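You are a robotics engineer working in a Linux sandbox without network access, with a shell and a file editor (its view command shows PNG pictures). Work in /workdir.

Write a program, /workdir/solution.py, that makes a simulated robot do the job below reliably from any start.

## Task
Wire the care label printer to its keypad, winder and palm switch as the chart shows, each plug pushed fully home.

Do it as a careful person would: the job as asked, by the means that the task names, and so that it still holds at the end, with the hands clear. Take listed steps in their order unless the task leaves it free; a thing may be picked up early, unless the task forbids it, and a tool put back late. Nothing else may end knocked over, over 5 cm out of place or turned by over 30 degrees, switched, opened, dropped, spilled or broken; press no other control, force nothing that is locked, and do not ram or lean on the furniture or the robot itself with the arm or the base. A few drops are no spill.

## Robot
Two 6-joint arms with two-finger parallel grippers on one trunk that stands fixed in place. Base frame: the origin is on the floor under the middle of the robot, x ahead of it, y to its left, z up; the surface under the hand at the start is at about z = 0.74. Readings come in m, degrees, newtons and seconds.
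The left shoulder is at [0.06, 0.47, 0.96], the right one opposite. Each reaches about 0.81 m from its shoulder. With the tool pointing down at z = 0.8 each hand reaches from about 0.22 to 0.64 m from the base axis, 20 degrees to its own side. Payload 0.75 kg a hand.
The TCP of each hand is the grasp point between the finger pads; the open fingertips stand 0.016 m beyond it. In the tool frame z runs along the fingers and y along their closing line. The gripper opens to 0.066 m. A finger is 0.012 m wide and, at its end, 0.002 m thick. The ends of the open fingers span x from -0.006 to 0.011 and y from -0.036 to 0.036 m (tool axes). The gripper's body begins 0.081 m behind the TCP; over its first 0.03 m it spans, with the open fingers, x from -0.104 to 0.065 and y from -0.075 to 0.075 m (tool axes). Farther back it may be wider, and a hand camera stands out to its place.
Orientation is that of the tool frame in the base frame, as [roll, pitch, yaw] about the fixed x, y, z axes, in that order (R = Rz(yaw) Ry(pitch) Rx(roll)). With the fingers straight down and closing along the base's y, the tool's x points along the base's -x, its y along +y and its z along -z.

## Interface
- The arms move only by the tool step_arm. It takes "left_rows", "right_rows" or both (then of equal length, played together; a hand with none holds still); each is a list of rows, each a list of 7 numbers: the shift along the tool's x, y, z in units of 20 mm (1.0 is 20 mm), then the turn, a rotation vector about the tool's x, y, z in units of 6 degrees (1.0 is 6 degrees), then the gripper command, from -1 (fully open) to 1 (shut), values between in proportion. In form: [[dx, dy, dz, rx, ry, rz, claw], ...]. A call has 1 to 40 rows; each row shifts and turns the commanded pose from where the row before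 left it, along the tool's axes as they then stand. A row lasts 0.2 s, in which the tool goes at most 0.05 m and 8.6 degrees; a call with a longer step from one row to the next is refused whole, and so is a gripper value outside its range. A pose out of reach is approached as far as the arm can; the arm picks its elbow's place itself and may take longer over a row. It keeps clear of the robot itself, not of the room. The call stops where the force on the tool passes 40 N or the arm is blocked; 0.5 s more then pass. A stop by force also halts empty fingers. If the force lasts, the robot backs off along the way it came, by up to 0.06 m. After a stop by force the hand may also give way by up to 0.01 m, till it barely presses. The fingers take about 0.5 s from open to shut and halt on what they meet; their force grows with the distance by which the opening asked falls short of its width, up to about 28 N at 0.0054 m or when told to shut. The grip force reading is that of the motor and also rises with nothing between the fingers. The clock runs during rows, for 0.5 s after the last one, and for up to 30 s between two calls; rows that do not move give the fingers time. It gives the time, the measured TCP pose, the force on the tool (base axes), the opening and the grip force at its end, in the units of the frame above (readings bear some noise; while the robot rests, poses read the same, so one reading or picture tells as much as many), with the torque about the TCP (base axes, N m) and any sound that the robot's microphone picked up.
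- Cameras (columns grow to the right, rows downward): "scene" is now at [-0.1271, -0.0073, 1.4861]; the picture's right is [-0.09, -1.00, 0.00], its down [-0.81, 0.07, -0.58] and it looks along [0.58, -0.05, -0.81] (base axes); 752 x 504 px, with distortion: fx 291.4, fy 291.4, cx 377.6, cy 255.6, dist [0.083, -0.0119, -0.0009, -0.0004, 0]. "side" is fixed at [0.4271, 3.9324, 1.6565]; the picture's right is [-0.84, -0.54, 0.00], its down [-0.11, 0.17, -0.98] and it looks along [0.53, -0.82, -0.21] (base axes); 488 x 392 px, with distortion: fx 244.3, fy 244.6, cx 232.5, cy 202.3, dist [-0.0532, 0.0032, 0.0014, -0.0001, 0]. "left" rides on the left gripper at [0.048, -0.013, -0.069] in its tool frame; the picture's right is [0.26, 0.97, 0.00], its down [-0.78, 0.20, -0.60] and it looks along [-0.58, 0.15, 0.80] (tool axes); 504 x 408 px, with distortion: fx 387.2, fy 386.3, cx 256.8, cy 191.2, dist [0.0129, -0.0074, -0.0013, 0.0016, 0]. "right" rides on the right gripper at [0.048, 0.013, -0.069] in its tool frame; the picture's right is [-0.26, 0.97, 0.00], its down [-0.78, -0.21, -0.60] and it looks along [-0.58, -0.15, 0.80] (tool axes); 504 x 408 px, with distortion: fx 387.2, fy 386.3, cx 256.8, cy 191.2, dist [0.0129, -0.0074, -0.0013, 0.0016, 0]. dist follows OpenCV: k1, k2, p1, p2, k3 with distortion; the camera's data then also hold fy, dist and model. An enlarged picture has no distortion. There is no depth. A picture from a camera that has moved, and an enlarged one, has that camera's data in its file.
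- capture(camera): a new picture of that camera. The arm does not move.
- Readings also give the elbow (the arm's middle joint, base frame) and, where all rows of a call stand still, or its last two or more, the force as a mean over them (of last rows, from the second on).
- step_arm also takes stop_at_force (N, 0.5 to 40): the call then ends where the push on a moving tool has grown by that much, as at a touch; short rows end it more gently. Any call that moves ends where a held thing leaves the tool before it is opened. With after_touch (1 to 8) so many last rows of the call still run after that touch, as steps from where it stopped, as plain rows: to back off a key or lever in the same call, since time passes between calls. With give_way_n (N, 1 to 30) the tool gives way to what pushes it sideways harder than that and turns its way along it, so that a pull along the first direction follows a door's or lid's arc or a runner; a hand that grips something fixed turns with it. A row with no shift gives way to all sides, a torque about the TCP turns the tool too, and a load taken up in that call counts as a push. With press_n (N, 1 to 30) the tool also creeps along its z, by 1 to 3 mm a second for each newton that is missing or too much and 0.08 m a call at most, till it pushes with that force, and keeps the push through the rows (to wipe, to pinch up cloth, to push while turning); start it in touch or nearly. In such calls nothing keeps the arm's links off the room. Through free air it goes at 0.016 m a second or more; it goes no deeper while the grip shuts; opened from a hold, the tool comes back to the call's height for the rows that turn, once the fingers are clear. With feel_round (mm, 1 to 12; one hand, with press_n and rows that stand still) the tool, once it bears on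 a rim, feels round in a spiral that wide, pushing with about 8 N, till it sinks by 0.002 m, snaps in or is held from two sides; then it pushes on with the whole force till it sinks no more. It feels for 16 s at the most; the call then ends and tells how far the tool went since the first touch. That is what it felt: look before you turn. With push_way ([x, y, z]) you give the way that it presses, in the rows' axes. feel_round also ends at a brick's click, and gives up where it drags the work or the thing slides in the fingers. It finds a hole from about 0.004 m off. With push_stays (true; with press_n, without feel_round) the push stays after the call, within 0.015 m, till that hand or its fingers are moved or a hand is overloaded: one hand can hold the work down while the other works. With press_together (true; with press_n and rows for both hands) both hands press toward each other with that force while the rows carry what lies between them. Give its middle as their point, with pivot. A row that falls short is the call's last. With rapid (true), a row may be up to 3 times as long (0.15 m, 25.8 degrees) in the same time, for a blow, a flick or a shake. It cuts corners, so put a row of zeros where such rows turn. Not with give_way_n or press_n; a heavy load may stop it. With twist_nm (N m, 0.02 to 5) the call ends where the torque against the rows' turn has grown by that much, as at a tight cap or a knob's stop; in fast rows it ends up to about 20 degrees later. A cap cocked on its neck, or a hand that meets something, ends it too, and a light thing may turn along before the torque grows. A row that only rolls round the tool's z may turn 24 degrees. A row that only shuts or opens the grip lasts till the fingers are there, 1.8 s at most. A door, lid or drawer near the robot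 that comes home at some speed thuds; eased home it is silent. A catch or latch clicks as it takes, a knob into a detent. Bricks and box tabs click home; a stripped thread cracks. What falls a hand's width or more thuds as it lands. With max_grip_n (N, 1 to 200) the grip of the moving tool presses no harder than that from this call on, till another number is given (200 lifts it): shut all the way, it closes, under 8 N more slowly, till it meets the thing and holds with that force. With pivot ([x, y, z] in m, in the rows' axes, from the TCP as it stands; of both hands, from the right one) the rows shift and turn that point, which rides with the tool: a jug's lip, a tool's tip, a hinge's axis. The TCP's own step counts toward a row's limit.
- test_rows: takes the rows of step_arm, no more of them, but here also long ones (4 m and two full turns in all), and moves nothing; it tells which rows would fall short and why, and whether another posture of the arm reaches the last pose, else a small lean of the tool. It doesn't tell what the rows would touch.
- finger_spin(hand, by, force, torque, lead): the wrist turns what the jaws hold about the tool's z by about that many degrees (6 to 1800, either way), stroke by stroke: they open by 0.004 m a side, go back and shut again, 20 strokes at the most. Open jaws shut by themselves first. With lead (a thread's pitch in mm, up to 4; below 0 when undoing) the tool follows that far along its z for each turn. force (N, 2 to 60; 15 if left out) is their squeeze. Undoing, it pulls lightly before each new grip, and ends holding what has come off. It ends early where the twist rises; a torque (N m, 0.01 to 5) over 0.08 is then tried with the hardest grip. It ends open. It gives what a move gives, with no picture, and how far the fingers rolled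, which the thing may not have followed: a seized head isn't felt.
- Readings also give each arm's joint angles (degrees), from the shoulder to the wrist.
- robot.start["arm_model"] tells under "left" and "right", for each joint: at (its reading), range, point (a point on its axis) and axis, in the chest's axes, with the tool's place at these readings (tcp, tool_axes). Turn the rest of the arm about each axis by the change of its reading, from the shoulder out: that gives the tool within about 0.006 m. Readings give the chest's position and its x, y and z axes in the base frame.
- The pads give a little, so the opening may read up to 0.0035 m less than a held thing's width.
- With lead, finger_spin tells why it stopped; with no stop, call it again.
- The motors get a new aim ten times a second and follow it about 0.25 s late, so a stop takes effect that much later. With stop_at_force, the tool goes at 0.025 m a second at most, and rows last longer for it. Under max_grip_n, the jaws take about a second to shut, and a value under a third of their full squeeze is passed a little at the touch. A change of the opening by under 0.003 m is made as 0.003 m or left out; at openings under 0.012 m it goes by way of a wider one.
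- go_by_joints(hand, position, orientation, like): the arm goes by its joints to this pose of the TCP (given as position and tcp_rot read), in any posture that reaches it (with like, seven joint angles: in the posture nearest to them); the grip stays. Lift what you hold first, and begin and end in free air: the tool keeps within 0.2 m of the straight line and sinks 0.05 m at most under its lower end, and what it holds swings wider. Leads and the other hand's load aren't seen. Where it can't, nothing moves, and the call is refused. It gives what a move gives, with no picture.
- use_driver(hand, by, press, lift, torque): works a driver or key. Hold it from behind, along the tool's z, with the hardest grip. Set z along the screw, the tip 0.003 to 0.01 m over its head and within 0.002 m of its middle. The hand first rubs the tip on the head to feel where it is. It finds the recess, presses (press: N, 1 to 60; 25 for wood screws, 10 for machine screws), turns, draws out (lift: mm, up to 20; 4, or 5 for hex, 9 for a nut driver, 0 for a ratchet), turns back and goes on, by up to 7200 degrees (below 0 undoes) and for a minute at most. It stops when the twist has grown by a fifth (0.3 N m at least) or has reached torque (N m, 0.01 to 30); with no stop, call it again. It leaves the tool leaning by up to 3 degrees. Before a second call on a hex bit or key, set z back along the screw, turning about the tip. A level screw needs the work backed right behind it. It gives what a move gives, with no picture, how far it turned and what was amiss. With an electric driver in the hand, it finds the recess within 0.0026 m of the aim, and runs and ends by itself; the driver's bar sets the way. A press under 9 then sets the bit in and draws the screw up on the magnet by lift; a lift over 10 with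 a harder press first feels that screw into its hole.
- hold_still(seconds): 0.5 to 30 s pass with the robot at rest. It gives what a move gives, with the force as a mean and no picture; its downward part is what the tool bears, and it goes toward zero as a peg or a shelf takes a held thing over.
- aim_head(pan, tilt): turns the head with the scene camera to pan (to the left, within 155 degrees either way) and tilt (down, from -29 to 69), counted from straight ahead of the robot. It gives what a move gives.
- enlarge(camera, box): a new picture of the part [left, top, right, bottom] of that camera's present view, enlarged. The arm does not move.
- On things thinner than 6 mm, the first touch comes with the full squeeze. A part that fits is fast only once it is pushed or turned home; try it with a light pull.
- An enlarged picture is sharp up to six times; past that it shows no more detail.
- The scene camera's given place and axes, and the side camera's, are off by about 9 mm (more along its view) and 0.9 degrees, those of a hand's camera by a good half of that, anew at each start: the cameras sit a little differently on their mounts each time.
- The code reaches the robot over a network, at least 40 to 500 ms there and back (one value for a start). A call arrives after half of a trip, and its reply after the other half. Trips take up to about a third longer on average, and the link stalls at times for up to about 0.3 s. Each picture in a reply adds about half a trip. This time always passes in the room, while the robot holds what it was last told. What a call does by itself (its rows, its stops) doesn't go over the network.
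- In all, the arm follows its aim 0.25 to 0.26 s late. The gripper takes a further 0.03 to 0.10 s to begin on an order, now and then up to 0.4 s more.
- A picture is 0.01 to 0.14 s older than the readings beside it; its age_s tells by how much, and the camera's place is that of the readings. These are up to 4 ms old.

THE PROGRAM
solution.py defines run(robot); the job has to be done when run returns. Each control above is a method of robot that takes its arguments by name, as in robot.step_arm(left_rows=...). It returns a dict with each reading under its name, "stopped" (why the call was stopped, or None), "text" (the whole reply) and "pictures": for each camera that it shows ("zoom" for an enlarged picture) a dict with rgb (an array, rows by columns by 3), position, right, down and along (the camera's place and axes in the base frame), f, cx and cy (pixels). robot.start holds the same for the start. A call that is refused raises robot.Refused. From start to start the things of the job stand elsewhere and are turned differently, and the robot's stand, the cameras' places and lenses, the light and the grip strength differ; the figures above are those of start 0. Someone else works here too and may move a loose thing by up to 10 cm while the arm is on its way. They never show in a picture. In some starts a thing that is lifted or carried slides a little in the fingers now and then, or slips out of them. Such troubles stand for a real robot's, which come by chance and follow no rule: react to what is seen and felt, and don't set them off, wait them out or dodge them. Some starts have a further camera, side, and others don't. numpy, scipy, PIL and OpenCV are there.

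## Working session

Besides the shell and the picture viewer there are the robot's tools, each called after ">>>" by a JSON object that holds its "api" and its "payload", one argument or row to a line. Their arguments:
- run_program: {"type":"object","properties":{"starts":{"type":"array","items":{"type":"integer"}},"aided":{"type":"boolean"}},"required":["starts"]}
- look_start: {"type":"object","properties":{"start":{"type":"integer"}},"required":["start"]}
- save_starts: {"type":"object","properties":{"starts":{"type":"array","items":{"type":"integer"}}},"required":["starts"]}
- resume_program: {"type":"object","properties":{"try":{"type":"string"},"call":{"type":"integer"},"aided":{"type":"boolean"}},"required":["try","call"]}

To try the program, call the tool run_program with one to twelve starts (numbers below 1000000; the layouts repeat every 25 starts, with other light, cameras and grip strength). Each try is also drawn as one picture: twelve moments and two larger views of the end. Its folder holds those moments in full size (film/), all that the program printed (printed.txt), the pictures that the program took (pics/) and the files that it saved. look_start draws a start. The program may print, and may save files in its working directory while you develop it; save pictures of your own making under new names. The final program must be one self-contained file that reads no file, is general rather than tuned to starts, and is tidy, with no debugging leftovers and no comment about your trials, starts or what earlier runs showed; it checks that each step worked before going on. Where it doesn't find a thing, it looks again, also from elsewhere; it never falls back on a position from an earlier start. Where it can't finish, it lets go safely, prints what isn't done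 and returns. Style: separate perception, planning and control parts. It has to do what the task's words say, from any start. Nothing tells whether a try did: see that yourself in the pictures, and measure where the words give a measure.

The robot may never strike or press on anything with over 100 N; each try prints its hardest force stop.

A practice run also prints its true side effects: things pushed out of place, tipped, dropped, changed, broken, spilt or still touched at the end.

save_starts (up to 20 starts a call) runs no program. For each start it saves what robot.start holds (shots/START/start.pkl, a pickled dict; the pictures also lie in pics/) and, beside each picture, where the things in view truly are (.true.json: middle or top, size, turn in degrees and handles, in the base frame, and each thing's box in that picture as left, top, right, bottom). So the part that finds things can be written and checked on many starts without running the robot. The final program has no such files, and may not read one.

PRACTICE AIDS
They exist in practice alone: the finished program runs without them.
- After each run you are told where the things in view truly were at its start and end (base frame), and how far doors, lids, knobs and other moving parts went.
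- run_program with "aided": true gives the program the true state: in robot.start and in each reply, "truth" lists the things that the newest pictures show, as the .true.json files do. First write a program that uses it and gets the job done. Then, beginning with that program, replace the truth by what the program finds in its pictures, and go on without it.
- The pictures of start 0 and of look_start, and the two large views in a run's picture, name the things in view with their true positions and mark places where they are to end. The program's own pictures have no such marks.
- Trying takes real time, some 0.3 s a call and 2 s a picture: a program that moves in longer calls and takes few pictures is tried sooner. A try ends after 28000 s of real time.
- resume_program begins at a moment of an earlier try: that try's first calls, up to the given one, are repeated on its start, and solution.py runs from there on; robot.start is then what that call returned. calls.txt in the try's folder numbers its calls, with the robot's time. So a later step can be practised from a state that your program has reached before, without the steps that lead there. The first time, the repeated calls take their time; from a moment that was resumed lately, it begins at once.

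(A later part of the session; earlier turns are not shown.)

View /workdir/v/a.png

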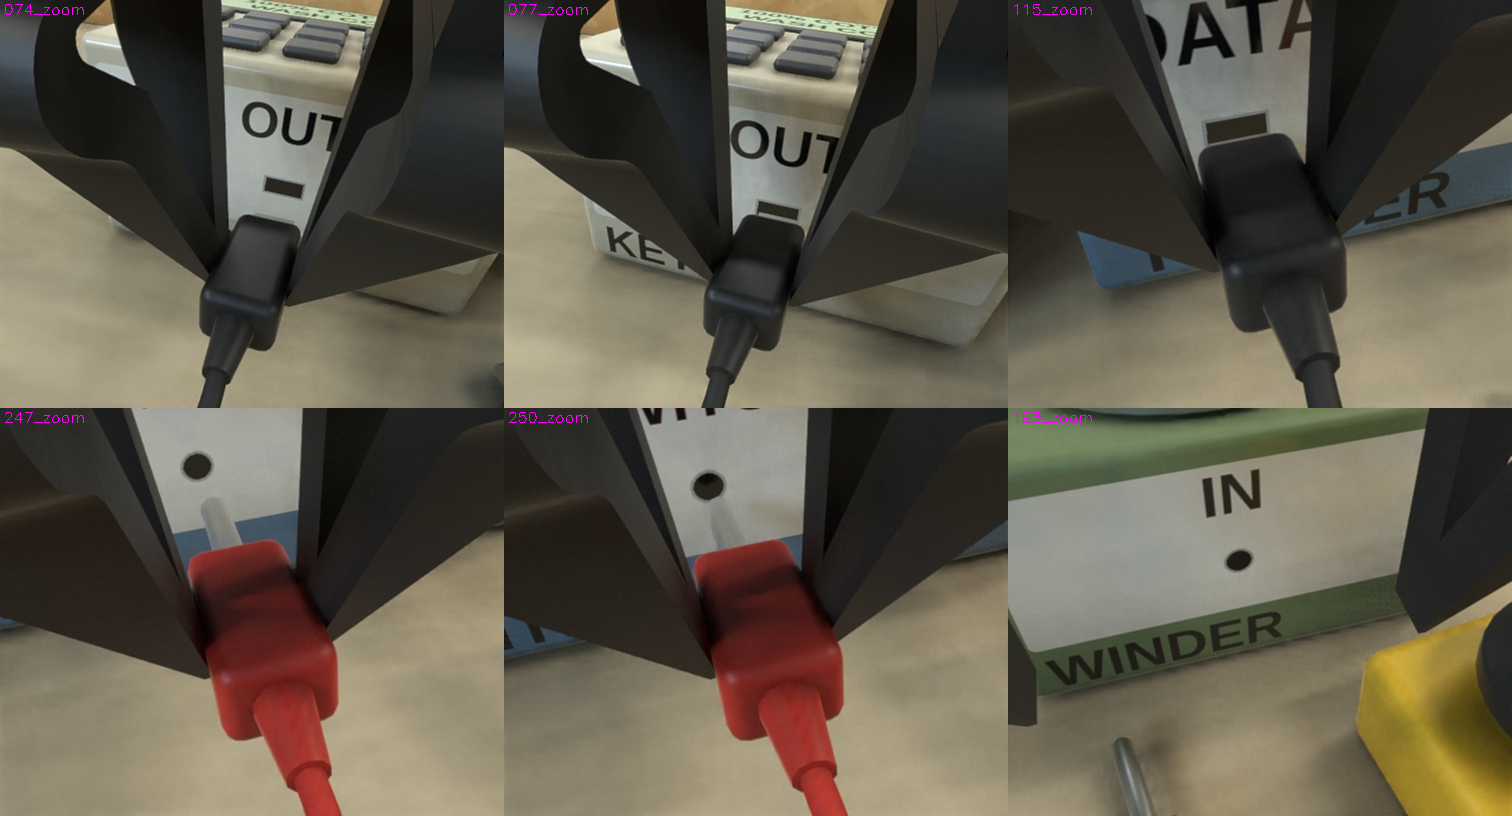

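```bash
cd /workdir && ls . src dev runs && wc -l src/*.py dev/*.py
```

```text
.:
dev
pics
runs
shots
solution.py
src
start0
v

dev:
__pycache__
build.sh
common.py
core.py
debug.py
exp1.py
exp2.py
exp3.py
exp4.py
exp5.py
facecal.py
facecal2.py
facecal3.py
facecal4.py
fingercal.py
font.py
font.txt
kin.py
kinerr.py
kinerr2.py
layouts.py
lib0.py
m.py
mont.py
plugcal.py
poses.pkl
poses2.pkl
poses3.pkl
st.pkl
stiff.py
t.py
t_face.py
t_sweep.py

runs:
003_start0
004_start1
005_start2
006_start2
006_start3
006_start4
007_start1
008_start1
009_start1
010_start1
011_start1
012_start1
013_start1

src:
10_geometry.py
20_models.py
25_plugmodel.py
30_faces.py
40_plugs.py
45_plugfit.py
50_calibration.py
60_arm.py
70_planning.py
80_job.py
    59 src/10_geometry.py
    72 src/20_models.py
    53 src/25_plugmodel.py
   187 src/30_faces.py
   135 src/40_plugs.py
    91 src/45_plugfit.py
   138 src/50_calibration.py
   154 src/60_arm.py
    97 src/70_planning.py
   296 src/80_job.py
    59 dev/common.py
  1282 dev/core.py
    43 dev/debug.py
    98 dev/exp1.py
   111 dev/exp2.py
    10 dev/exp3.py
    17 dev/exp4.py
    12 dev/exp5.py
    22 dev/facecal.py
    71 dev/facecal2.py
    50 dev/facecal3.py
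    29 dev/facecal4.py
    61 dev/fingercal.py
    34 dev/font.py
    33 dev/kin.py
    13 dev/kinerr.py
    31 dev/kinerr2.py
    26 dev/layouts.py
    47 dev/lib0.py
    16 dev/m.py
    17 dev/mont.py
    39 dev/plugcal.py
    12 dev/stiff.py
    10 dev/t.py
    15 dev/t_face.py
    30 dev/t_sweep.py
  3470 total
```

```bash
cd /workdir && cat src/10_geometry.py src/20_models.py src/25_plugmodel.py src/30_faces.py
```

```text
import itertools
from dataclasses import dataclass

import cv2
import numpy as np
from scipy.ndimage import map_coordinates
from scipy.optimize import least_squares
from scipy.spatial.transform import Rotation

MM = 0.001
DEG = np.pi / 180


# ======================================================================================
# Geometry. A pose is a 4 x 4 matrix; a twist is a shift and a rotation vector.
# ======================================================================================

inv = np.linalg.inv
norm = np.linalg.norm


def pose_of(rotation, position):
    pose = np.eye(4)
    pose[:3, :3], pose[:3, 3] = rotation, position
    return pose


def shift(x=0.0, y=0.0, z=0.0):
    return pose_of(np.eye(3), (x, y, z))


def turn(x=0.0, y=0.0, z=0.0):
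    return pose_of(Rotation.from_rotvec((x, y, z)).as_matrix(), (0, 0, 0))


def from_twist(twist):
    return shift(*twist[:3]) @ turn(*twist[3:])


def to_twist(pose):
    return np.r_[pose[:3, 3], Rotation.from_matrix(pose[:3, :3]).as_rotvec()]


def apply(pose, points):
    return np.asarray(points) @ pose[:3, :3].T + pose[:3, 3]


def heading(pose):
    return np.arctan2(pose[1, 0], pose[0, 0])


def level(position, yaw):
    return shift(*position) @ turn(z=yaw)


def spread(length, angle):
    return np.array([length] * 3 + [angle] * 3)


# ======================================================================================
# What the things look like
# ======================================================================================

BENCH_Z = 0.74
SOCKET_HEIGHT = 0.045

# Outlines of the capitals printed on the devices, in hundredths of their height.
GLYPHS = {
    "A": "101,0 80,0 72,26 33,26 25,0 4,0 40,100 65,100; 52,85 38,41 67,41",
    "C": "67,-1 49,-1 29,5 19,12 9,29 6,50 9,72 19,88 34,98 56,101 76,98 91,89 100,74 81,69 "
         "78,75 70,82 51,85 40,81 30,69 27,56 28,40 32,27 40,19 52,15 68,17 77,23 83,34 101,27 "
         "87,8",
    "D": "85,87 95,72 99,51 96,32 88,17 79,8 64,2 10,0 10,100 61,99 75,94; 63,80 50,84 31,84 "
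         "31,16 61,19 67,23 74,32 78,46 77,61 72,72",
    "E": "10,0 10,100 88,100 88,84 31,84 31,59 84,59 84,43 31,43 31,16 91,16 91,0",
    "H": "95,0 74,0 74,43 31,43 31,0 10,0 10,100 31,100 31,60 74,60 74,100 95,100",
    "I": "10,0 10,100 31,100 31,0",
    "K": "104,0 79,0 43,46 31,36 31,0 10,0 10,100 31,100 31,55 76,100 100,100 57,58",
    "N": "95,0 71,0 28,75 28,0 10,0 10,100 34,100 77,24 77,100 95,100",
    "O": "107,50 104,31 93,13 75,1 56,-1 35,2 19,12 9,29 6,50 9,72 19,88 35,98 56,101 78,98 "
         "94,88 104,72; 80,73 72,81 61,85 44,83 35,76 29,65 27,45 31,32 38,22 48,16 61,15 69,17 "
         "78,24 85,45 85,60",
    "P": "82,92 88,85 92,73 91,59 86,49 78,41 66,36 31,35 31,0 10,0 10,100 60,100 71,98; 69,77 "
         "58,83 31,84 31,51 56,51 65,54 70,63",
    "R": "102,0 78,0 55,38 31,38 31,0 10,0 10,100 71,99 80,97 90,90 97,75 96,60 87,48 75,42; "
         "74,77 63,83 31,84 31,54 61,54 70,57 75,65",
    "S": "84,9 67,1 42,-1 22,3 9,14 4,26 24,29 32,18 49,14 65,18 71,28 69,34 64,38 27,48 14,57 "
         "10,65 9,78 13,89 19,94 32,100 55,101 73,97 82,91 89,76 68,74 62,83 48,87 34,84 29,75 "
         "31,69 36,65 72,55 86,46 91,29 89,16",
    "T": "87,100 87,84 55,84 55,0 34,0 34,84 2,84 2,100",
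    "U": "20,9 14,16 9,31 9,100 30,100 31,29 40,18 52,15 65,18 74,29 75,100 96,100 96,32 88,13 "
         "75,3 58,-1 33,1",
    "W": "111,0 86,0 69,79 51,0 26,0 0,100 21,100 39,20 57,100 81,100 98,20 116,100 137,100",
    "Y": "59,0 38,0 38,41 2,100 24,100 48,58 73,100 95,100 59,41",
}


@dataclass(frozen=True)
class Device:
    """A device by its front face, in mm. Face frame: x into the device, y left, z up,
    with the origin in the middle of the row of sockets."""
    name: str
    width: float
    channel: int        # the colour channel in which panel, case and print differ most
    case_shade: float   # brightness of the case in that channel, the panel's being 1
    words: tuple        # text, baseline z, height, y of each letter
    sockets: tuple      # label, kind of plug, y

    def socket(self, label):
        return next(shift(y=y * MM) for name, _, y in self.sockets if name == label)


PANEL_Z = (-19.0, 32.0)
PANEL_SHARE = 0.92

PRINTER = Device("printer", 230, 1, 0.58, (
    ("DATA", 16.9, 11.8, (97.85, 85.2, 74.0, 64.65)),
    ("SWITCH", 17.65, 10.2, (29.36, 19.55, 5.6, 1.44, -7.55, -18.15)),
    ("WINDER", 17.85, 9.85, (-45.6, -59.08, -63.14, -73.5, -83.87, -93.5)),
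    ("PRINTER", -36.5, 12.75, (101.28, 88.89, 75.53, 70.28, 56.92, 45.53, 33.13)),
), (("DATA", "flat", 75), ("SWITCH", "round", 0), ("WINDER", "round", -75)))
WINDER = Device("winder", 140, 1, 0.52, (
    ("IN", 16.9, 11.8, (8.95, 4.11)),
    ("WINDER", -36.5, 12.75, (61.79, 44.3, 38.98, 25.6, 12.2, -0.19)),
), (("IN", "round", 0),))
KEYPAD = Device("keypad", 150, 2, 0.78, (
    ("OUT", 16.9, 11.8, (18.0, 4.97, -7.3)),
    ("KEYPAD", -36.5, 12.75, (65.97, 52.69, 40.3, 27.98, 16.98, 3.41)),
), (("OUT", "flat", 0),))


def ring(x, radius):
    angles = np.linspace(0, 2 * np.pi, 24, endpoint=False)
    return np.c_[np.full(24, x), radius * np.cos(angles), radius * np.sin(angles)]


def rounded_block(low, high, radius):
    ways = np.array([w for w in itertools.product(range(-3, 4), repeat=3)
                     if max(map(abs, w)) == 3], float)
    ways = ways / norm(ways, axis=1, keepdims=True) * radius
    corners = itertools.product(*zip(np.add(low, radius), np.subtract(high, radius)))
    middle = np.add(low, high) / 2
    return np.vstack([c + ways[np.all(ways * np.sign(c - middle) >= 0, axis=1)]
                      for c in map(np.array, corners)])


@dataclass(frozen=True, eq=False)
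class Plug:
    """A plug as convex clouds of points. Plug frame: x along the pin, y across the wide side,
    with the origin on the front of the body, so that it lies on the socket when home."""
    colour: str
    kind: str
    pin_length: float
    parts: dict


PLUG_WIDTH, PLUG_THICKNESS = 18 * MM, 15 * MM
PLUG_MIDDLE = shift(-17 * MM)


def make_plug(colour, kind):
    if kind == "flat":
        pin = np.array([(x, y, side * z) for x, z in ((0, 2.3), (6.8, 2.3), (9, 0.5))
                        for y in (-6, 6) for side in (-1, 1)])
    else:
        pin = np.vstack([ring(0, 3)] + [ring(27 + 3 * np.sin(a), 3 * np.cos(a))
                                        for a in np.radians([0, 20, 40, 60, 80, 89])])
    parts = {"body": rounded_block((-34, -9, -7.5), (0, 9, 7.5), 2.6),
             "boot": np.vstack([ring(-34, 4.45), ring(-46, 2.95)]), "pin": pin}
    return Plug(colour, kind, pin[:, 0].max() * MM, {k: v * MM for k, v in parts.items()})


BLACK, RED, BLUE = make_plug("black", "flat"), make_plug("red", "round"), make_plug("blue", "round")

# One finger's outline as the hand camera sees it, in the tool frame with the grip shut:
# down its front edge, along its end and up its back.
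FINGER_OUTLINE = np.array([(-16.0, 3.8, -25.0), (-1.8, 0.0, 15.6),
                           (8.2, 0.4, 16.6), (13.5, 12.0, -10.0)]) * MM
FINGER_ROOT = np.array([(-24.0, 6.0, -48.0), (18.0, 5.0, -48.0), (18.0, 30.0, -30.0),
                        (-20.0, 30.0, -40.0)]) * MM
FINGER_END = np.array([3.2, 0.0, 16.0]) * MM
FULL_GAP = 0.066


# ======================================================================================
# Perception: the devices' front faces
# ======================================================================================

class Picture:
    """An undistorted picture. Poses handed to perception are in its camera's frame."""

    def __init__(self, data):
        self.rgb = np.asarray(data["rgb"]).astype(np.float32)
        self.f = data["f"]
        self.lens = np.array([[self.f, 0, data["cx"]], [0, self.f, data["cy"]], [0, 0, 1]])
        self.size = np.array(self.rgb.shape[1::-1])

    def project(self, points):
        seen = np.asarray(points) @ self.lens.T
        return seen[..., :2] / seen[..., 2:]

    def rays(self, pixels):
        return np.c_[pixels, np.ones(len(pixels))] @ inv(self.lens).T

    def holds(self, pixels, margin=0):
        return np.all((pixels >= margin) & (pixels <= self.size - 1 - margin), axis=-1)


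class Sheet:
    """A pixel grid on the plane x = 0 of a face frame; y and z in mm."""

    def __init__(self, half_width, half_height, scale):
        self.scale = scale
        self.corner = np.array([half_width, half_height], float)
        self.size = (int(2 * half_width * scale), int(2 * half_height * scale))

    def pixels(self, yz):
        return (self.corner - yz) * self.scale

    def places(self, pixels):
        return self.corner - np.asarray(pixels) / self.scale

    def rectify(self, picture, image, face):
        to_plane = np.array([[-MM / self.scale, 0, self.corner[0] * MM],
                             [0, -MM / self.scale, self.corner[1] * MM], [0, 0, 1]])
        warp = picture.lens @ face[:3, 1:] @ to_plane
        return cv2.warpPerspective(image, warp, self.size,
                                   flags=cv2.INTER_LINEAR | cv2.WARP_INVERSE_MAP)


def rounded_box(half_y, half_z, radius):
    angles = np.radians([a + 90 * q for q in range(4) for a in range(0, 91, 10)])
    signs = np.repeat([(1, 1), (-1, 1), (-1, -1), (1, -1)], 10, axis=0)
    return signs * (half_y - radius, half_z - radius) + radius * np.c_[np.cos(angles),
                                                                       np.sin(angles)]


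def ink_of(image, scale):
    """Small dark marks, whatever the brightness of their ground."""
    side = int(9 * scale) | 1
    ground = cv2.morphologyEx(image, cv2.MORPH_CLOSE, np.ones((side, side), np.uint8))
    return cv2.GaussianBlur((ground - image) / (ground + 25), (0, 0), 1.3 * scale)


def peak_offset(scores, at):
    """Sub-pixel place of the peak at an index of a row of scores; None at the row's ends."""
    if len(scores) == 1:
        return 0.0
    if not 0 < at < len(scores) - 1:
        return None
    a, b, c = scores[at - 1:at + 2]
    return at - len(scores) // 2 + (a - c) / min(2 * (a - 2 * b + c), -1e-9)


class FaceFinder:
    """Finds one device's face in a picture by its print, sockets and panel."""

    FINE = 5.0
    COARSE = 0.7

    def __init__(self, device):
        self.device = device
        self.sheet = Sheet(device.width / 2 + 14, 54, self.FINE)
        self.patches = []   # lowest y and z, highest y and z, which of the two it measures
        self.template = self._draw()

    def _draw(self):
        device, fine = self.device, 4
        canvas = np.full(np.array(self.sheet.size[::-1]) * fine, 200 * device.case_shade, np.uint8)

        def fill(outlines, shade):
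            points = [(self.sheet.pixels(o) * fine + (fine - 1) / 2) * 16 for o in outlines]
            cv2.fillPoly(canvas, [np.int32(p.round()) for p in points], shade, shift=4)

        def mark(outlines, margin):
            fill(outlines, 35)
            self.patches.append((outlines[0].min(0) - margin, outlines[0].max(0) + margin, (1, 1)))

        half, (low, high) = device.width / 2 * PANEL_SHARE, PANEL_Z
        fill([rounded_box(half, (high - low) / 2, 2.0) + (0, (high + low) / 2)], 200)
        for text, z, height, ys in device.words:
            for letter, y in zip(text, ys):
                outlines = [np.array([p.split(",") for p in part.split()], float)
                            for part in GLYPHS[letter].split(";")]
                mark([o * (-height / 100, height / 100) + (y, z) for o in outlines], 1.0)
        for _, kind, y in device.sockets:
            hole = rounded_box(6.7, 2.85, 0.1) if kind == "flat" else rounded_box(3.75, 3.75, 3.75)
            mark([hole + (y, 0)], 2.0)
        for y, z in itertools.product(np.linspace(10 - half, half - 10, int(half / 8)), PANEL_Z):
            self.patches.append((np.array([y - 5, z - 2]), np.array([y + 5, z + 2]), (0, 1)))
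        for y, z in itertools.product((-half, half), (-10, 6, 22)):
            self.patches.append((np.array([y - 2, z - 5]), np.array([y + 2, z + 5]), (1, 0)))
        return cv2.resize(canvas, self.sheet.size, interpolation=cv2.INTER_AREA).astype(np.float32)

    def search(self, picture, camera, around, depths, yaws):
        """Likely poses of the face, best first: the picture is laid on upright planes through
        `around`, moved by each depth and turned by each yaw, and matched with the print."""
        small = cv2.resize(self.template, None, fx=self.COARSE / self.FINE,
                           fy=self.COARSE / self.FINE, interpolation=cv2.INTER_AREA)
        rim = int(12 * self.COARSE)
        wanted = ink_of(small, self.COARSE)[rim:-rim, rim:-rim]
        wanted = (wanted - wanted.mean()) / norm(wanted - wanted.mean())
        ones = np.ones_like(wanted)
        strip = Sheet(self.device.width / 2 + 150, 85, self.COARSE)
        blur = 0.4 * picture.f * MM / norm(around - camera[:3, 3]) / self.COARSE
        image = cv2.GaussianBlur(picture.rgb[..., self.device.channel], (0, 0), blur)
        found = []
        for depth, yaw in itertools.product(depths, yaws):
            plane = inv(camera) @ level(around + (depth, 0, 0), yaw)
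            ink = ink_of(strip.rectify(picture, image, plane), self.COARSE)
            total, squares = (cv2.matchTemplate(a, ones, cv2.TM_CCORR) for a in (ink, ink * ink))
            energy = np.sqrt(squares - total ** 2 / ones.size + 0.05 ** 2 * ones.size)
            _, score, _, at = cv2.minMaxLoc(cv2.matchTemplate(ink, wanted, cv2.TM_CCORR) / energy)
            middle = np.array(at) - rim + self.sheet.corner * self.COARSE
            found.append((score, plane @ shift(0, *strip.places(middle) * MM)))
        return [face for score, face in sorted(found, key=lambda f: -f[0]) if score > 0.25]

    def _match(self, picture, face, reach, least):
        """Each patch that is seen within `reach` mm of where it should be: its place on the
        face, the camera ray it is seen on, and the directions it measures."""
        sheet = self.sheet
        seen = sheet.rectify(picture, picture.rgb[..., self.device.channel], face)
        steps = picture.project(apply(face, [(0, 0, 0), (0, MM, 0), (0, 0, MM)]))
        blur = np.hypot(0.9 * self.FINE / norm(steps[1:] - steps[0], axis=1), 0.4 * reach)
        template = cv2.GaussianBlur(self.template, (0, 0), sigmaX=blur[0], sigmaY=blur[1])
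        seen = cv2.GaussianBlur(seen, (0, 0), 0.4 * reach)
        matches = []
        for low, high, measures in self.patches:
            corners = [(0, y * MM, z * MM) for y in (low[0], high[0]) for z in (low[1], high[1])]
            if not picture.holds(picture.project(apply(face, corners)), 2).all():
                continue
            (u0, v0), (u1, v1) = sheet.pixels(high).astype(int), sheet.pixels(low).astype(int)
            du, dv = int(reach * self.FINE) * np.array(measures)
            window, patch = seen[v0 - dv:v1 + dv, u0 - du:u1 + du], template[v0:v1, u0:u1]
            scores = cv2.matchTemplate(window, patch, cv2.TM_CCOEFF_NORMED)
            _, score, _, (u, v) = cv2.minMaxLoc(scores)
            offset = peak_offset(scores[v], u), peak_offset(scores[:, u], v)
            if score < least or None in offset:
                continue
            there = window[v:v + v1 - v0, u:u + u1 - u0]
            if not 0.35 < (there.std() / there.mean()) / (patch.std() / patch.mean()) < 1.9:
                continue
            place = (low + high) / 2
            ray = apply(face, np.r_[0, place - np.array(offset) / self.FINE] * MM)
            matches.append((place, ray, measures))
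        return [np.array(column) for column in zip(*matches)]

    def fit(self, picture, guess, doubt, reaches):
        """Refines a guess that is good to `doubt` (a twist's spread). Gives the pose, its
        information matrix and the number of marks that agree, or None."""
        face, twist = guess, np.zeros(6)
        for reach in reaches:
            matches = self._match(picture, face, reach, 0.7 if reach > 2 else 0.86)
            if not matches or matches[2].all(axis=1).sum() < 2:
                return None
            places, rays, measures = matches
            slack = max(0.08, 0.06 * reach)

            def misfit(twist):
                back = inv(guess @ from_twist(twist))
                eye, along = back[:3, 3], rays @ back[:3, :3].T
                hits = eye[1:] - along[:, 1:] * eye[0] / along[:, :1]
                off = (hits / MM - places) * measures / slack
                return np.r_[(off / (1 + off ** 2 / 4) ** 0.35).ravel(), twist / doubt]

            solved = least_squares(misfit, twist, x_scale=doubt, max_nfev=25)
            twist, face = solved.x, guess @ from_twist(solved.x)
        agree = np.abs(solved.fun[:-6]).reshape(-1, 2).max(axis=1) < 2.2
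        return face, solved.jac.T @ solved.jac, int((agree & measures.all(axis=1)).sum())
```

```bash
cd /workdir && cat src/40_plugs.py src/45_plugfit.py src/50_calibration.py
```

```text
# ======================================================================================
# Perception: fingers and plugs, by their outlines
# ======================================================================================

def sample(image, pixels):
    where = [pixels[..., 1], pixels[..., 0]]
    if image.ndim == 2:
        return map_coordinates(image, where, order=1, mode="nearest")
    return np.stack([sample(image[..., c], pixels) for c in range(image.shape[2])], axis=-1)


def colour_map(picture, colour):
    """High where the picture has the colour; a step of about 1 at a plug's outline."""
    red, green, blue = np.moveaxis(np.log(cv2.GaussianBlur(picture.rgb, (0, 0), 0.8) + 12), -1, 0)
    if colour == "red":
        return red - np.maximum(green, blue)
    if colour == "blue":
        return blue - (red + green) / 2
    return -np.maximum.reduce([red, green, blue])


def hull_of(pixels):
    return cv2.convexHull(np.float32(pixels), clockwise=False, returnPoints=False).ravel()


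def depth_inside(polygon, pixels):
    """How far inside a convex polygon from hull_of the pixels lie; below 0 outside."""
    along = np.roll(polygon, -1, axis=0) - polygon
    inward = np.c_[-along[:, 1], along[:, 0]] / np.maximum(norm(along, axis=1), 1e-9)[:, None]
    return (pixels @ inward.T - (polygon * inward).sum(axis=1)).min(axis=1)


def finger_shapes(picture, tool, gap):
    """The two fingers as polygons in the picture, the one that the camera sits behind first."""
    near = np.sign(inv(tool)[1, 3])
    shapes = []
    for side in (near, -near):
        points = (np.vstack([FINGER_OUTLINE, FINGER_ROOT]) + (0, gap / 2, 0)) * (1, side, 1)
        pixels = picture.project(apply(tool, points))
        shapes.append(pixels[hull_of(pixels)])
    return shapes


def outline(picture, plug, pose, hidden, parts, step=MM):
    """Points of the plug on its visible outline, their outward normals in the picture and
    whether each belongs to the pin."""
    seen = {name: picture.project(apply(pose, cloud)) for name, cloud in plug.parts.items()}
    hulls = {name: hull_of(pixels) for name, pixels in seen.items()}
    scale = picture.f * MM / pose[2, 3]
    found = []
    for name in parts:
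        loop = np.r_[hulls[name], hulls[name][0]]
        cloud, pixels = plug.parts[name][loop], seen[name][loop]
        run = np.r_[0, np.cumsum(norm(np.diff(pixels, axis=0), axis=1))]
        at = np.arange(0, run[-1], scale * step / MM * (0.5 if name == "pin" else 1))
        points = np.stack([np.interp(at, run, cloud[:, k]) for k in range(3)], axis=1)
        along = np.diff(pixels, axis=0)[np.searchsorted(run, at, side="right") - 1]
        normals = np.c_[along[:, 1], -along[:, 0]] / norm(along, axis=1)[:, None]
        there = picture.project(apply(pose, points))
        keep = picture.holds(there, 4)
        others = [seen[o][hulls[o]] for o in seen if o != name and (name, o) != ("body", "pin")]
        for polygon in others + list(hidden):
            keep &= depth_inside(polygon, there) < -0.6 * scale
        found.append((points[keep], normals[keep], np.full(keep.sum(), name == "pin")))
    return [np.concatenate(column) for column in zip(*found)]


def find_edges(picture, colours, pixels, normals, reach, any_colour=False):
    """Looks along each normal for the place where the colour ends (where `any_colour` is set,
    for any edge). Gives those pixels and whether each is a clear edge."""
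    steps = np.arange(-reach - 2, reach + 2.01, 0.5)
    lines = pixels[:, None] + normals[:, None] * steps[:, None]
    smooth = cv2.GaussianBlur(picture.rgb, (0, 0), 0.8)
    change = norm(np.gradient(sample(smooth, lines), 0.5, axis=1), axis=2)
    fall = -np.gradient(sample(colours, lines), 0.5, axis=1)
    strength = np.where(np.reshape(any_colour, (-1, 1)), change / 120, fall)
    rows = np.arange(len(pixels))
    best = (strength * np.exp(-0.4 * (steps / reach) ** 2))[:, 4:-4].argmax(axis=1) + 4
    clear = strength[rows, best] > 0.035
    near = best[:, None] + np.arange(-3, 4)
    best = near[rows, change[rows[:, None], near].argmax(axis=1)]
    a, b, c = (change[rows, best + k] for k in (-1, 0, 1))
    offset = steps[best] + 0.5 * np.clip((a - c) / np.minimum(2 * (a - 2 * b + c), -1e-6), -1, 1)
    return pixels + normals * offset[:, None], clear


def step_score(picture, colours, pixels, normals, width):
    """How well outlines (the last two axes of `pixels`) lie on the edge of a colour."""
    step = sample(colours, pixels - normals * width) - sample(colours, pixels + normals * width)
    return (np.clip(step / 0.45, -1, 1) * picture.holds(pixels)).mean(axis=-1)


def soften(misfit):
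    return misfit / (1 + misfit ** 2 / 4) ** 0.35


def fit_fingers(views, tool):
    """Corrects the tool's pose in the hand camera's frame by the fingers' outlines in some
    (picture, gap) views. Gives the pose and the share of the outline that agrees."""
    shares = np.concatenate([k + (np.arange(n) + 0.5) / n for k, n in enumerate((14, 5, 14))])
    line = np.stack([np.interp(shares, range(4), FINGER_OUTLINE[:, k]) for k in range(3)], axis=1)
    along = np.diff(FINGER_OUTLINE, axis=0)[shares.astype(int)]
    along = np.vstack([along, along * (-1, 1, -1)])
    lines = [np.vstack([(line + (0, gap / 2, 0)) * (1, s, 1) for s in (1, -1)]) for _, gap in views]
    maps = [colour_map(picture, "black") for picture, _ in views]

    def seen(picture, points, pose):
        pixels = picture.project(apply(pose, points))
        way = picture.project(apply(pose, points + along * 1e-3)) - pixels
        return pixels, np.c_[way[:, 1], -way[:, 0]] / norm(way, axis=1)[:, None]

    grid = np.array(list(itertools.product(np.arange(-18, 18.1, 1.5) * MM, repeat=3)))
    scores = sum(step_score(picture, colours, picture.project(apply(tool, points + grid[:, None])),
                            seen(picture, points, tool)[1], 5)
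                 for (picture, _), colours, points in zip(views, maps, lines))
    twist, doubt = np.r_[grid[scores.argmax()], 0, 0, 0], spread(6 * MM, 0.4 * DEG)
    for reach in (8, 5, 3):
        edges = []
        for (picture, _), colours, points in zip(views, maps, lines):
            pixels, normals = seen(picture, points, tool @ from_twist(twist))
            found, clear = find_edges(picture, colours, pixels, normals, reach)
            keep = clear & picture.holds(pixels, reach + 3)
            edges.append((picture, points[keep], found[keep], normals[keep]))

        def misfit(twist):
            pose = tool @ from_twist(twist)
            off = [((picture.project(apply(pose, points)) - found) * normals).sum(axis=1)
                   for picture, points, found, normals in edges]
            return np.r_[soften(np.concatenate(off) / (reach / 6)), twist / doubt]

        solved = least_squares(misfit, twist, x_scale=doubt, max_nfev=20)
        twist = solved.x
    return tool @ from_twist(twist), (np.abs(solved.fun[:-6]) < 2).sum() / sum(map(len, lines))




def fit_plug(picture, plug, guess, doubt, hidden, search):
    """Refines a plug's pose, which is good to `doubt` (a twist's spread at its middle) but for
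    up to `search` metres across the picture. Gives the pose and the share of the visible
    outline that agrees with it."""
    colours = colour_map(picture, plug.colour)
    guess = guess @ PLUG_MIDDLE
    scale = picture.f * MM / guess[2, 3]

    def posed(twist):
        return guess @ from_twist(twist) @ inv(PLUG_MIDDLE)

    twist = np.zeros(6)
    points, normals, _ = outline(picture, plug, posed(twist), hidden, ("body", "boot"))
    if len(points) < 15:
        return posed(twist), 0.0
    steps = np.arange(-search, search + MM / 2, 0.7 * MM)
    up = np.argmin(doubt[:3])
    grid = np.insert(np.array(list(itertools.product(steps, steps))), up, 0, axis=1)
    pixels = picture.project(apply(posed(twist), points + grid[:, None]))
    scores = step_score(picture, colours, pixels, normals, 1.0 + 0.7 * scale)
    twist[:3] = grid[(scores - 0.01 * norm(grid / doubt[:3], axis=1)).argmax()]
    for reach, parts in ((2.5, ("body", "boot")), (1.5, ("body", "boot")),
                         (1.0, ("body", "boot", "pin")), (0.7, ("body", "boot", "pin"))):
        points, normals, pin = outline(picture, plug, posed(twist), hidden, parts)
        if len(points) < 15:
            return posed(twist), 0.0
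        found, clear = find_edges(picture, colours, picture.project(apply(posed(twist), points)),
                                  normals, max(2.0, reach * scale), pin)
        slack = max(0.5, 0.25 * reach * scale)

        def misfit(twist):
            off = ((picture.project(apply(posed(twist), points)) - found) * normals).sum(axis=1)
            return np.r_[soften(off * clear / slack) / 2, twist / doubt]

        solved = least_squares(misfit, twist, x_scale=doubt, max_nfev=15)
        twist = solved.x
    return posed(twist), (clear & (np.abs(solved.fun[:-6]) < 0.9))[~pin].mean()


def lying_at(x, y, yaw):
    """The pose of a plug that lies flat on the bench with its middle at x, y."""
    return level((x, y, BENCH_Z + PLUG_THICKNESS / 2), yaw) @ inv(PLUG_MIDDLE)


ON_BENCH = np.array([5 * MM, 5 * MM, 2 * MM, 2 * DEG, 2 * DEG, 10 * DEG])


def find_plugs(picture, camera, plug, hidden):
    """The plugs of one kind that lie on the bench, as (pose in the base frame, share of the
    outline that agrees): patches of the plug's colour and size are tried in all directions."""
    colours = colour_map(picture, plug.colour)
    bench = np.median(colours)
    top_view = np.array([[MM, 0, 0.1], [0, MM, -0.7], [0, 0, BENCH_Z + 0.01], [0, 0, 1]])
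    warp = picture.lens @ inv(camera)[:3] @ top_view
    masked = colours.copy()
    for polygon in hidden:
        cv2.fillConvexPoly(masked, np.int32(polygon), float(bench))
    above = cv2.warpPerspective(masked, warp, (600, 1200), borderValue=float(bench),
                                flags=cv2.INTER_LINEAR | cv2.WARP_INVERSE_MAP)
    thick = cv2.morphologyEx(above, cv2.MORPH_OPEN, disc(11))
    alone = thick - cv2.morphologyEx(thick, cv2.MORPH_OPEN, disc(35))
    _, _, stats, middles = cv2.connectedComponentsWithStats(np.uint8(alone > 0.35))
    found = []
    for area, middle in zip(stats[1:, cv2.CC_STAT_AREA], middles[1:]):
        if not 250 < area < 2200:
            continue
        x, y = (top_view @ np.r_[middle, 1])[:2]
        tried = []
        for yaw in np.arange(0, 360, 12) * DEG:
            pose = inv(camera) @ lying_at(x, y, yaw)
            points, normals, _ = outline(picture, plug, pose, [], ("body", "boot"), 2 * MM)
            if len(points) < 30:
                continue
            grid = np.array(list(itertools.product(range(-6, 7, 2), range(-4, 5, 2), [0]))) * MM
            pixels = picture.project(apply(pose, points + grid[:, None]))
            scores = step_score(picture, colours, pixels, normals, 1.5 * picture.f * MM / pose[2, 3])
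            tried.append((scores.max(), pose @ shift(*grid[scores.argmax()])))
        fits = [fit_plug(picture, plug, pose, ON_BENCH, hidden, 2 * MM)
                for score, pose in sorted(tried, key=lambda t: -t[0])[:4] if score > 0.4]
        if fits:
            pose, share = max(fits, key=lambda f: f[1])
            found.append((camera @ pose, share))
    return [(pose, share) for pose, share in found if share > 0.6]


def disc(size):
    return cv2.getStructuringElement(cv2.MORPH_ELLIPSE, (size, size))


# ======================================================================================
# Estimation: where the hand and the devices truly are
# ======================================================================================

class Kinematics:
    """One arm as its motors read it."""

    USED = [0, 1, 3, 4, 5, 6]

    def __init__(self, model, chest):
        self.home = np.radians(model["at"])[self.USED]
        self.limits = np.radians(model["range"])[self.USED]
        axes = np.array(model["axis"])[self.USED] @ chest[:3, :3].T
        self.axes = axes / norm(axes, axis=1, keepdims=True)
        self.points = apply(chest, np.array(model["point"])[self.USED])
        tool_axes = Rotation.from_matrix(np.transpose(model["tool_axes"])).as_matrix()
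        self.tool = chest @ pose_of(tool_axes, model["tcp"])

    def chain(self, joints):
        """The tool's pose, and each joint's axis and a point on it."""
        pose, axes, points = np.eye(4), [], []
        for axis, point, angle in zip(self.axes, self.points, joints - self.home):
            axes.append(pose[:3, :3] @ axis)
            points.append(apply(pose, point))
            rotation = cv2.Rodrigues(axis * angle)[0]
            pose = pose @ pose_of(rotation, point - rotation @ point)
        return pose @ self.tool, np.array(axes), np.array(points)

    def forward(self, joints):
        return self.chain(joints)[0]

    def jacobian(self, joints, point):
        _, axes, points = self.chain(joints)
        return np.vstack([np.cross(axes, point - points).T, axes.T])

    def inverse(self, goal, joints):
        """The joints nearest to the given ones that reach a pose, or None."""
        for _ in range(40):
            pose = self.forward(joints)
            error = np.r_[goal[:3, 3] - pose[:3, 3], to_twist(goal @ inv(pose))[3:]]
            if np.abs(error).max() < 1e-6:
                inside = (self.limits[:, 0] < joints) & (joints < self.limits[:, 1])
                return joints if inside.all() else None
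            slope = self.jacobian(joints, pose[:3, 3])
            step = np.linalg.solve(slope.T @ slope + 1e-6 * np.eye(6), slope.T @ error)
            joints = joints + step / max(1, np.abs(step).max() / 0.3)
        return None


class Calibration:
    """A Kalman filter over one arm's joint offsets and sag, its camera's mount, the bench's
    height and the devices' places. Each sight of a device's face refines them all."""

    OFFSETS, SAG, MOUNT, BENCH = slice(0, 6), slice(6, 9), slice(9, 15), 15

    def __init__(self, kinematics, fingers):
        self.kinematics = kinematics
        self.fingers = fingers      # the tool's pose in the camera's frame
        doubt = np.r_[[1.5 * DEG] * 6, [4 * DEG] * 3, spread(MM, 0.4 * DEG), MM]
        self.state, self.covariance = np.zeros(len(doubt)), np.diag(doubt ** 2)
        self.slots = {}
        self.last_joints = None

    def _bend(self, joints, state):
        pose, axes, points = self.kinematics.chain(joints)
        levers = np.cross(axes, points[4] - points)[:, 2]
        levers[4] = np.cross(axes[4], pose[:3, 3] - points[4])[2]
        bend = state[self.OFFSETS].copy()
        bend[[1, 2, 4]] += levers[[1, 2, 4]] * state[self.SAG]
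        return bend

    def _camera(self, joints, state):
        tool = self.kinematics.forward(joints + self._bend(joints, state))
        return shift(z=state[self.BENCH]) @ tool @ inv(self.fingers) @ from_twist(state[self.MOUNT])

    def _face(self, device, state):
        x, y, yaw = state[self.slots[device]]
        return level((x, y, BENCH_Z + SOCKET_HEIGHT), yaw)

    def camera(self, joints):
        return self._camera(joints, self.state)

    def face(self, device):
        return self._face(device, self.state)

    def joints_for(self, tool, near):
        """The joint readings at which the tool truly has a pose, or None."""
        mount = inv(self.fingers) @ from_twist(self.state[self.MOUNT])
        bent = self.kinematics.inverse(
            shift(z=-self.state[self.BENCH]) @ tool @ inv(self.fingers) @ inv(mount), near)
        return None if bent is None else bent - self._bend(bent - self._bend(bent, self.state),
                                                           self.state)

    def _place(self, device, face):
        """Takes a device to stand at about this pose, wherever it stood before."""
        if device not in self.slots:
            self.slots[device] = slice(len(self.state), len(self.state) + 3)
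            self.state = np.r_[self.state, 0, 0, 0]
            self.covariance = np.pad(self.covariance, (0, 3))
        slot = self.slots[device]
        self.state[slot] = face[0, 3], face[1, 3], heading(face)
        self.covariance[slot, :] = self.covariance[:, slot] = 0
        self.covariance[slot, slot] = np.diag([0.03, 0.03, 10 * DEG]) ** 2

    def observe(self, joints, device, seen, information):
        """Takes in a face's pose in the camera's frame. If that is far from what was expected,
        the device has moved."""
        if device not in self.slots or not self._update(joints, device, seen, information, 6):
            self._place(device, self.camera(joints) @ seen)
            self._update(joints, device, seen, information, 12)

    def _update(self, joints, device, seen, information, limit):
        if self.last_joints is not None:
            drift = (0.12 * DEG) ** 2 * (0.02 + norm(joints - self.last_joints))
            self.covariance[self.OFFSETS, self.OFFSETS] += drift * np.eye(6)
        self.last_joints = joints
        noise = inv(information) + np.diag(spread(0.15 * MM, 0.15 * DEG) ** 2)

        def misfit(state):
            return to_twist(inv(seen) @ inv(self._camera(joints, state)) @ self._face(device, state))

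        state = self.state
        for _ in range(3):
            error = misfit(state)
            slope = np.array([misfit(state + step) - error
                              for step in 1e-6 * np.eye(len(state))]).T / 1e-6
            error = error + slope @ (self.state - state)
            weight = inv(slope @ self.covariance @ slope.T + noise)
            gain = self.covariance @ slope.T @ weight
            state = self.state - gain @ error
        if error @ weight @ error > limit ** 2:
            return False
        self.state = state
        self.covariance = self.covariance - gain @ slope @ self.covariance
        self.covariance = (self.covariance + self.covariance.T) / 2
        return True
```

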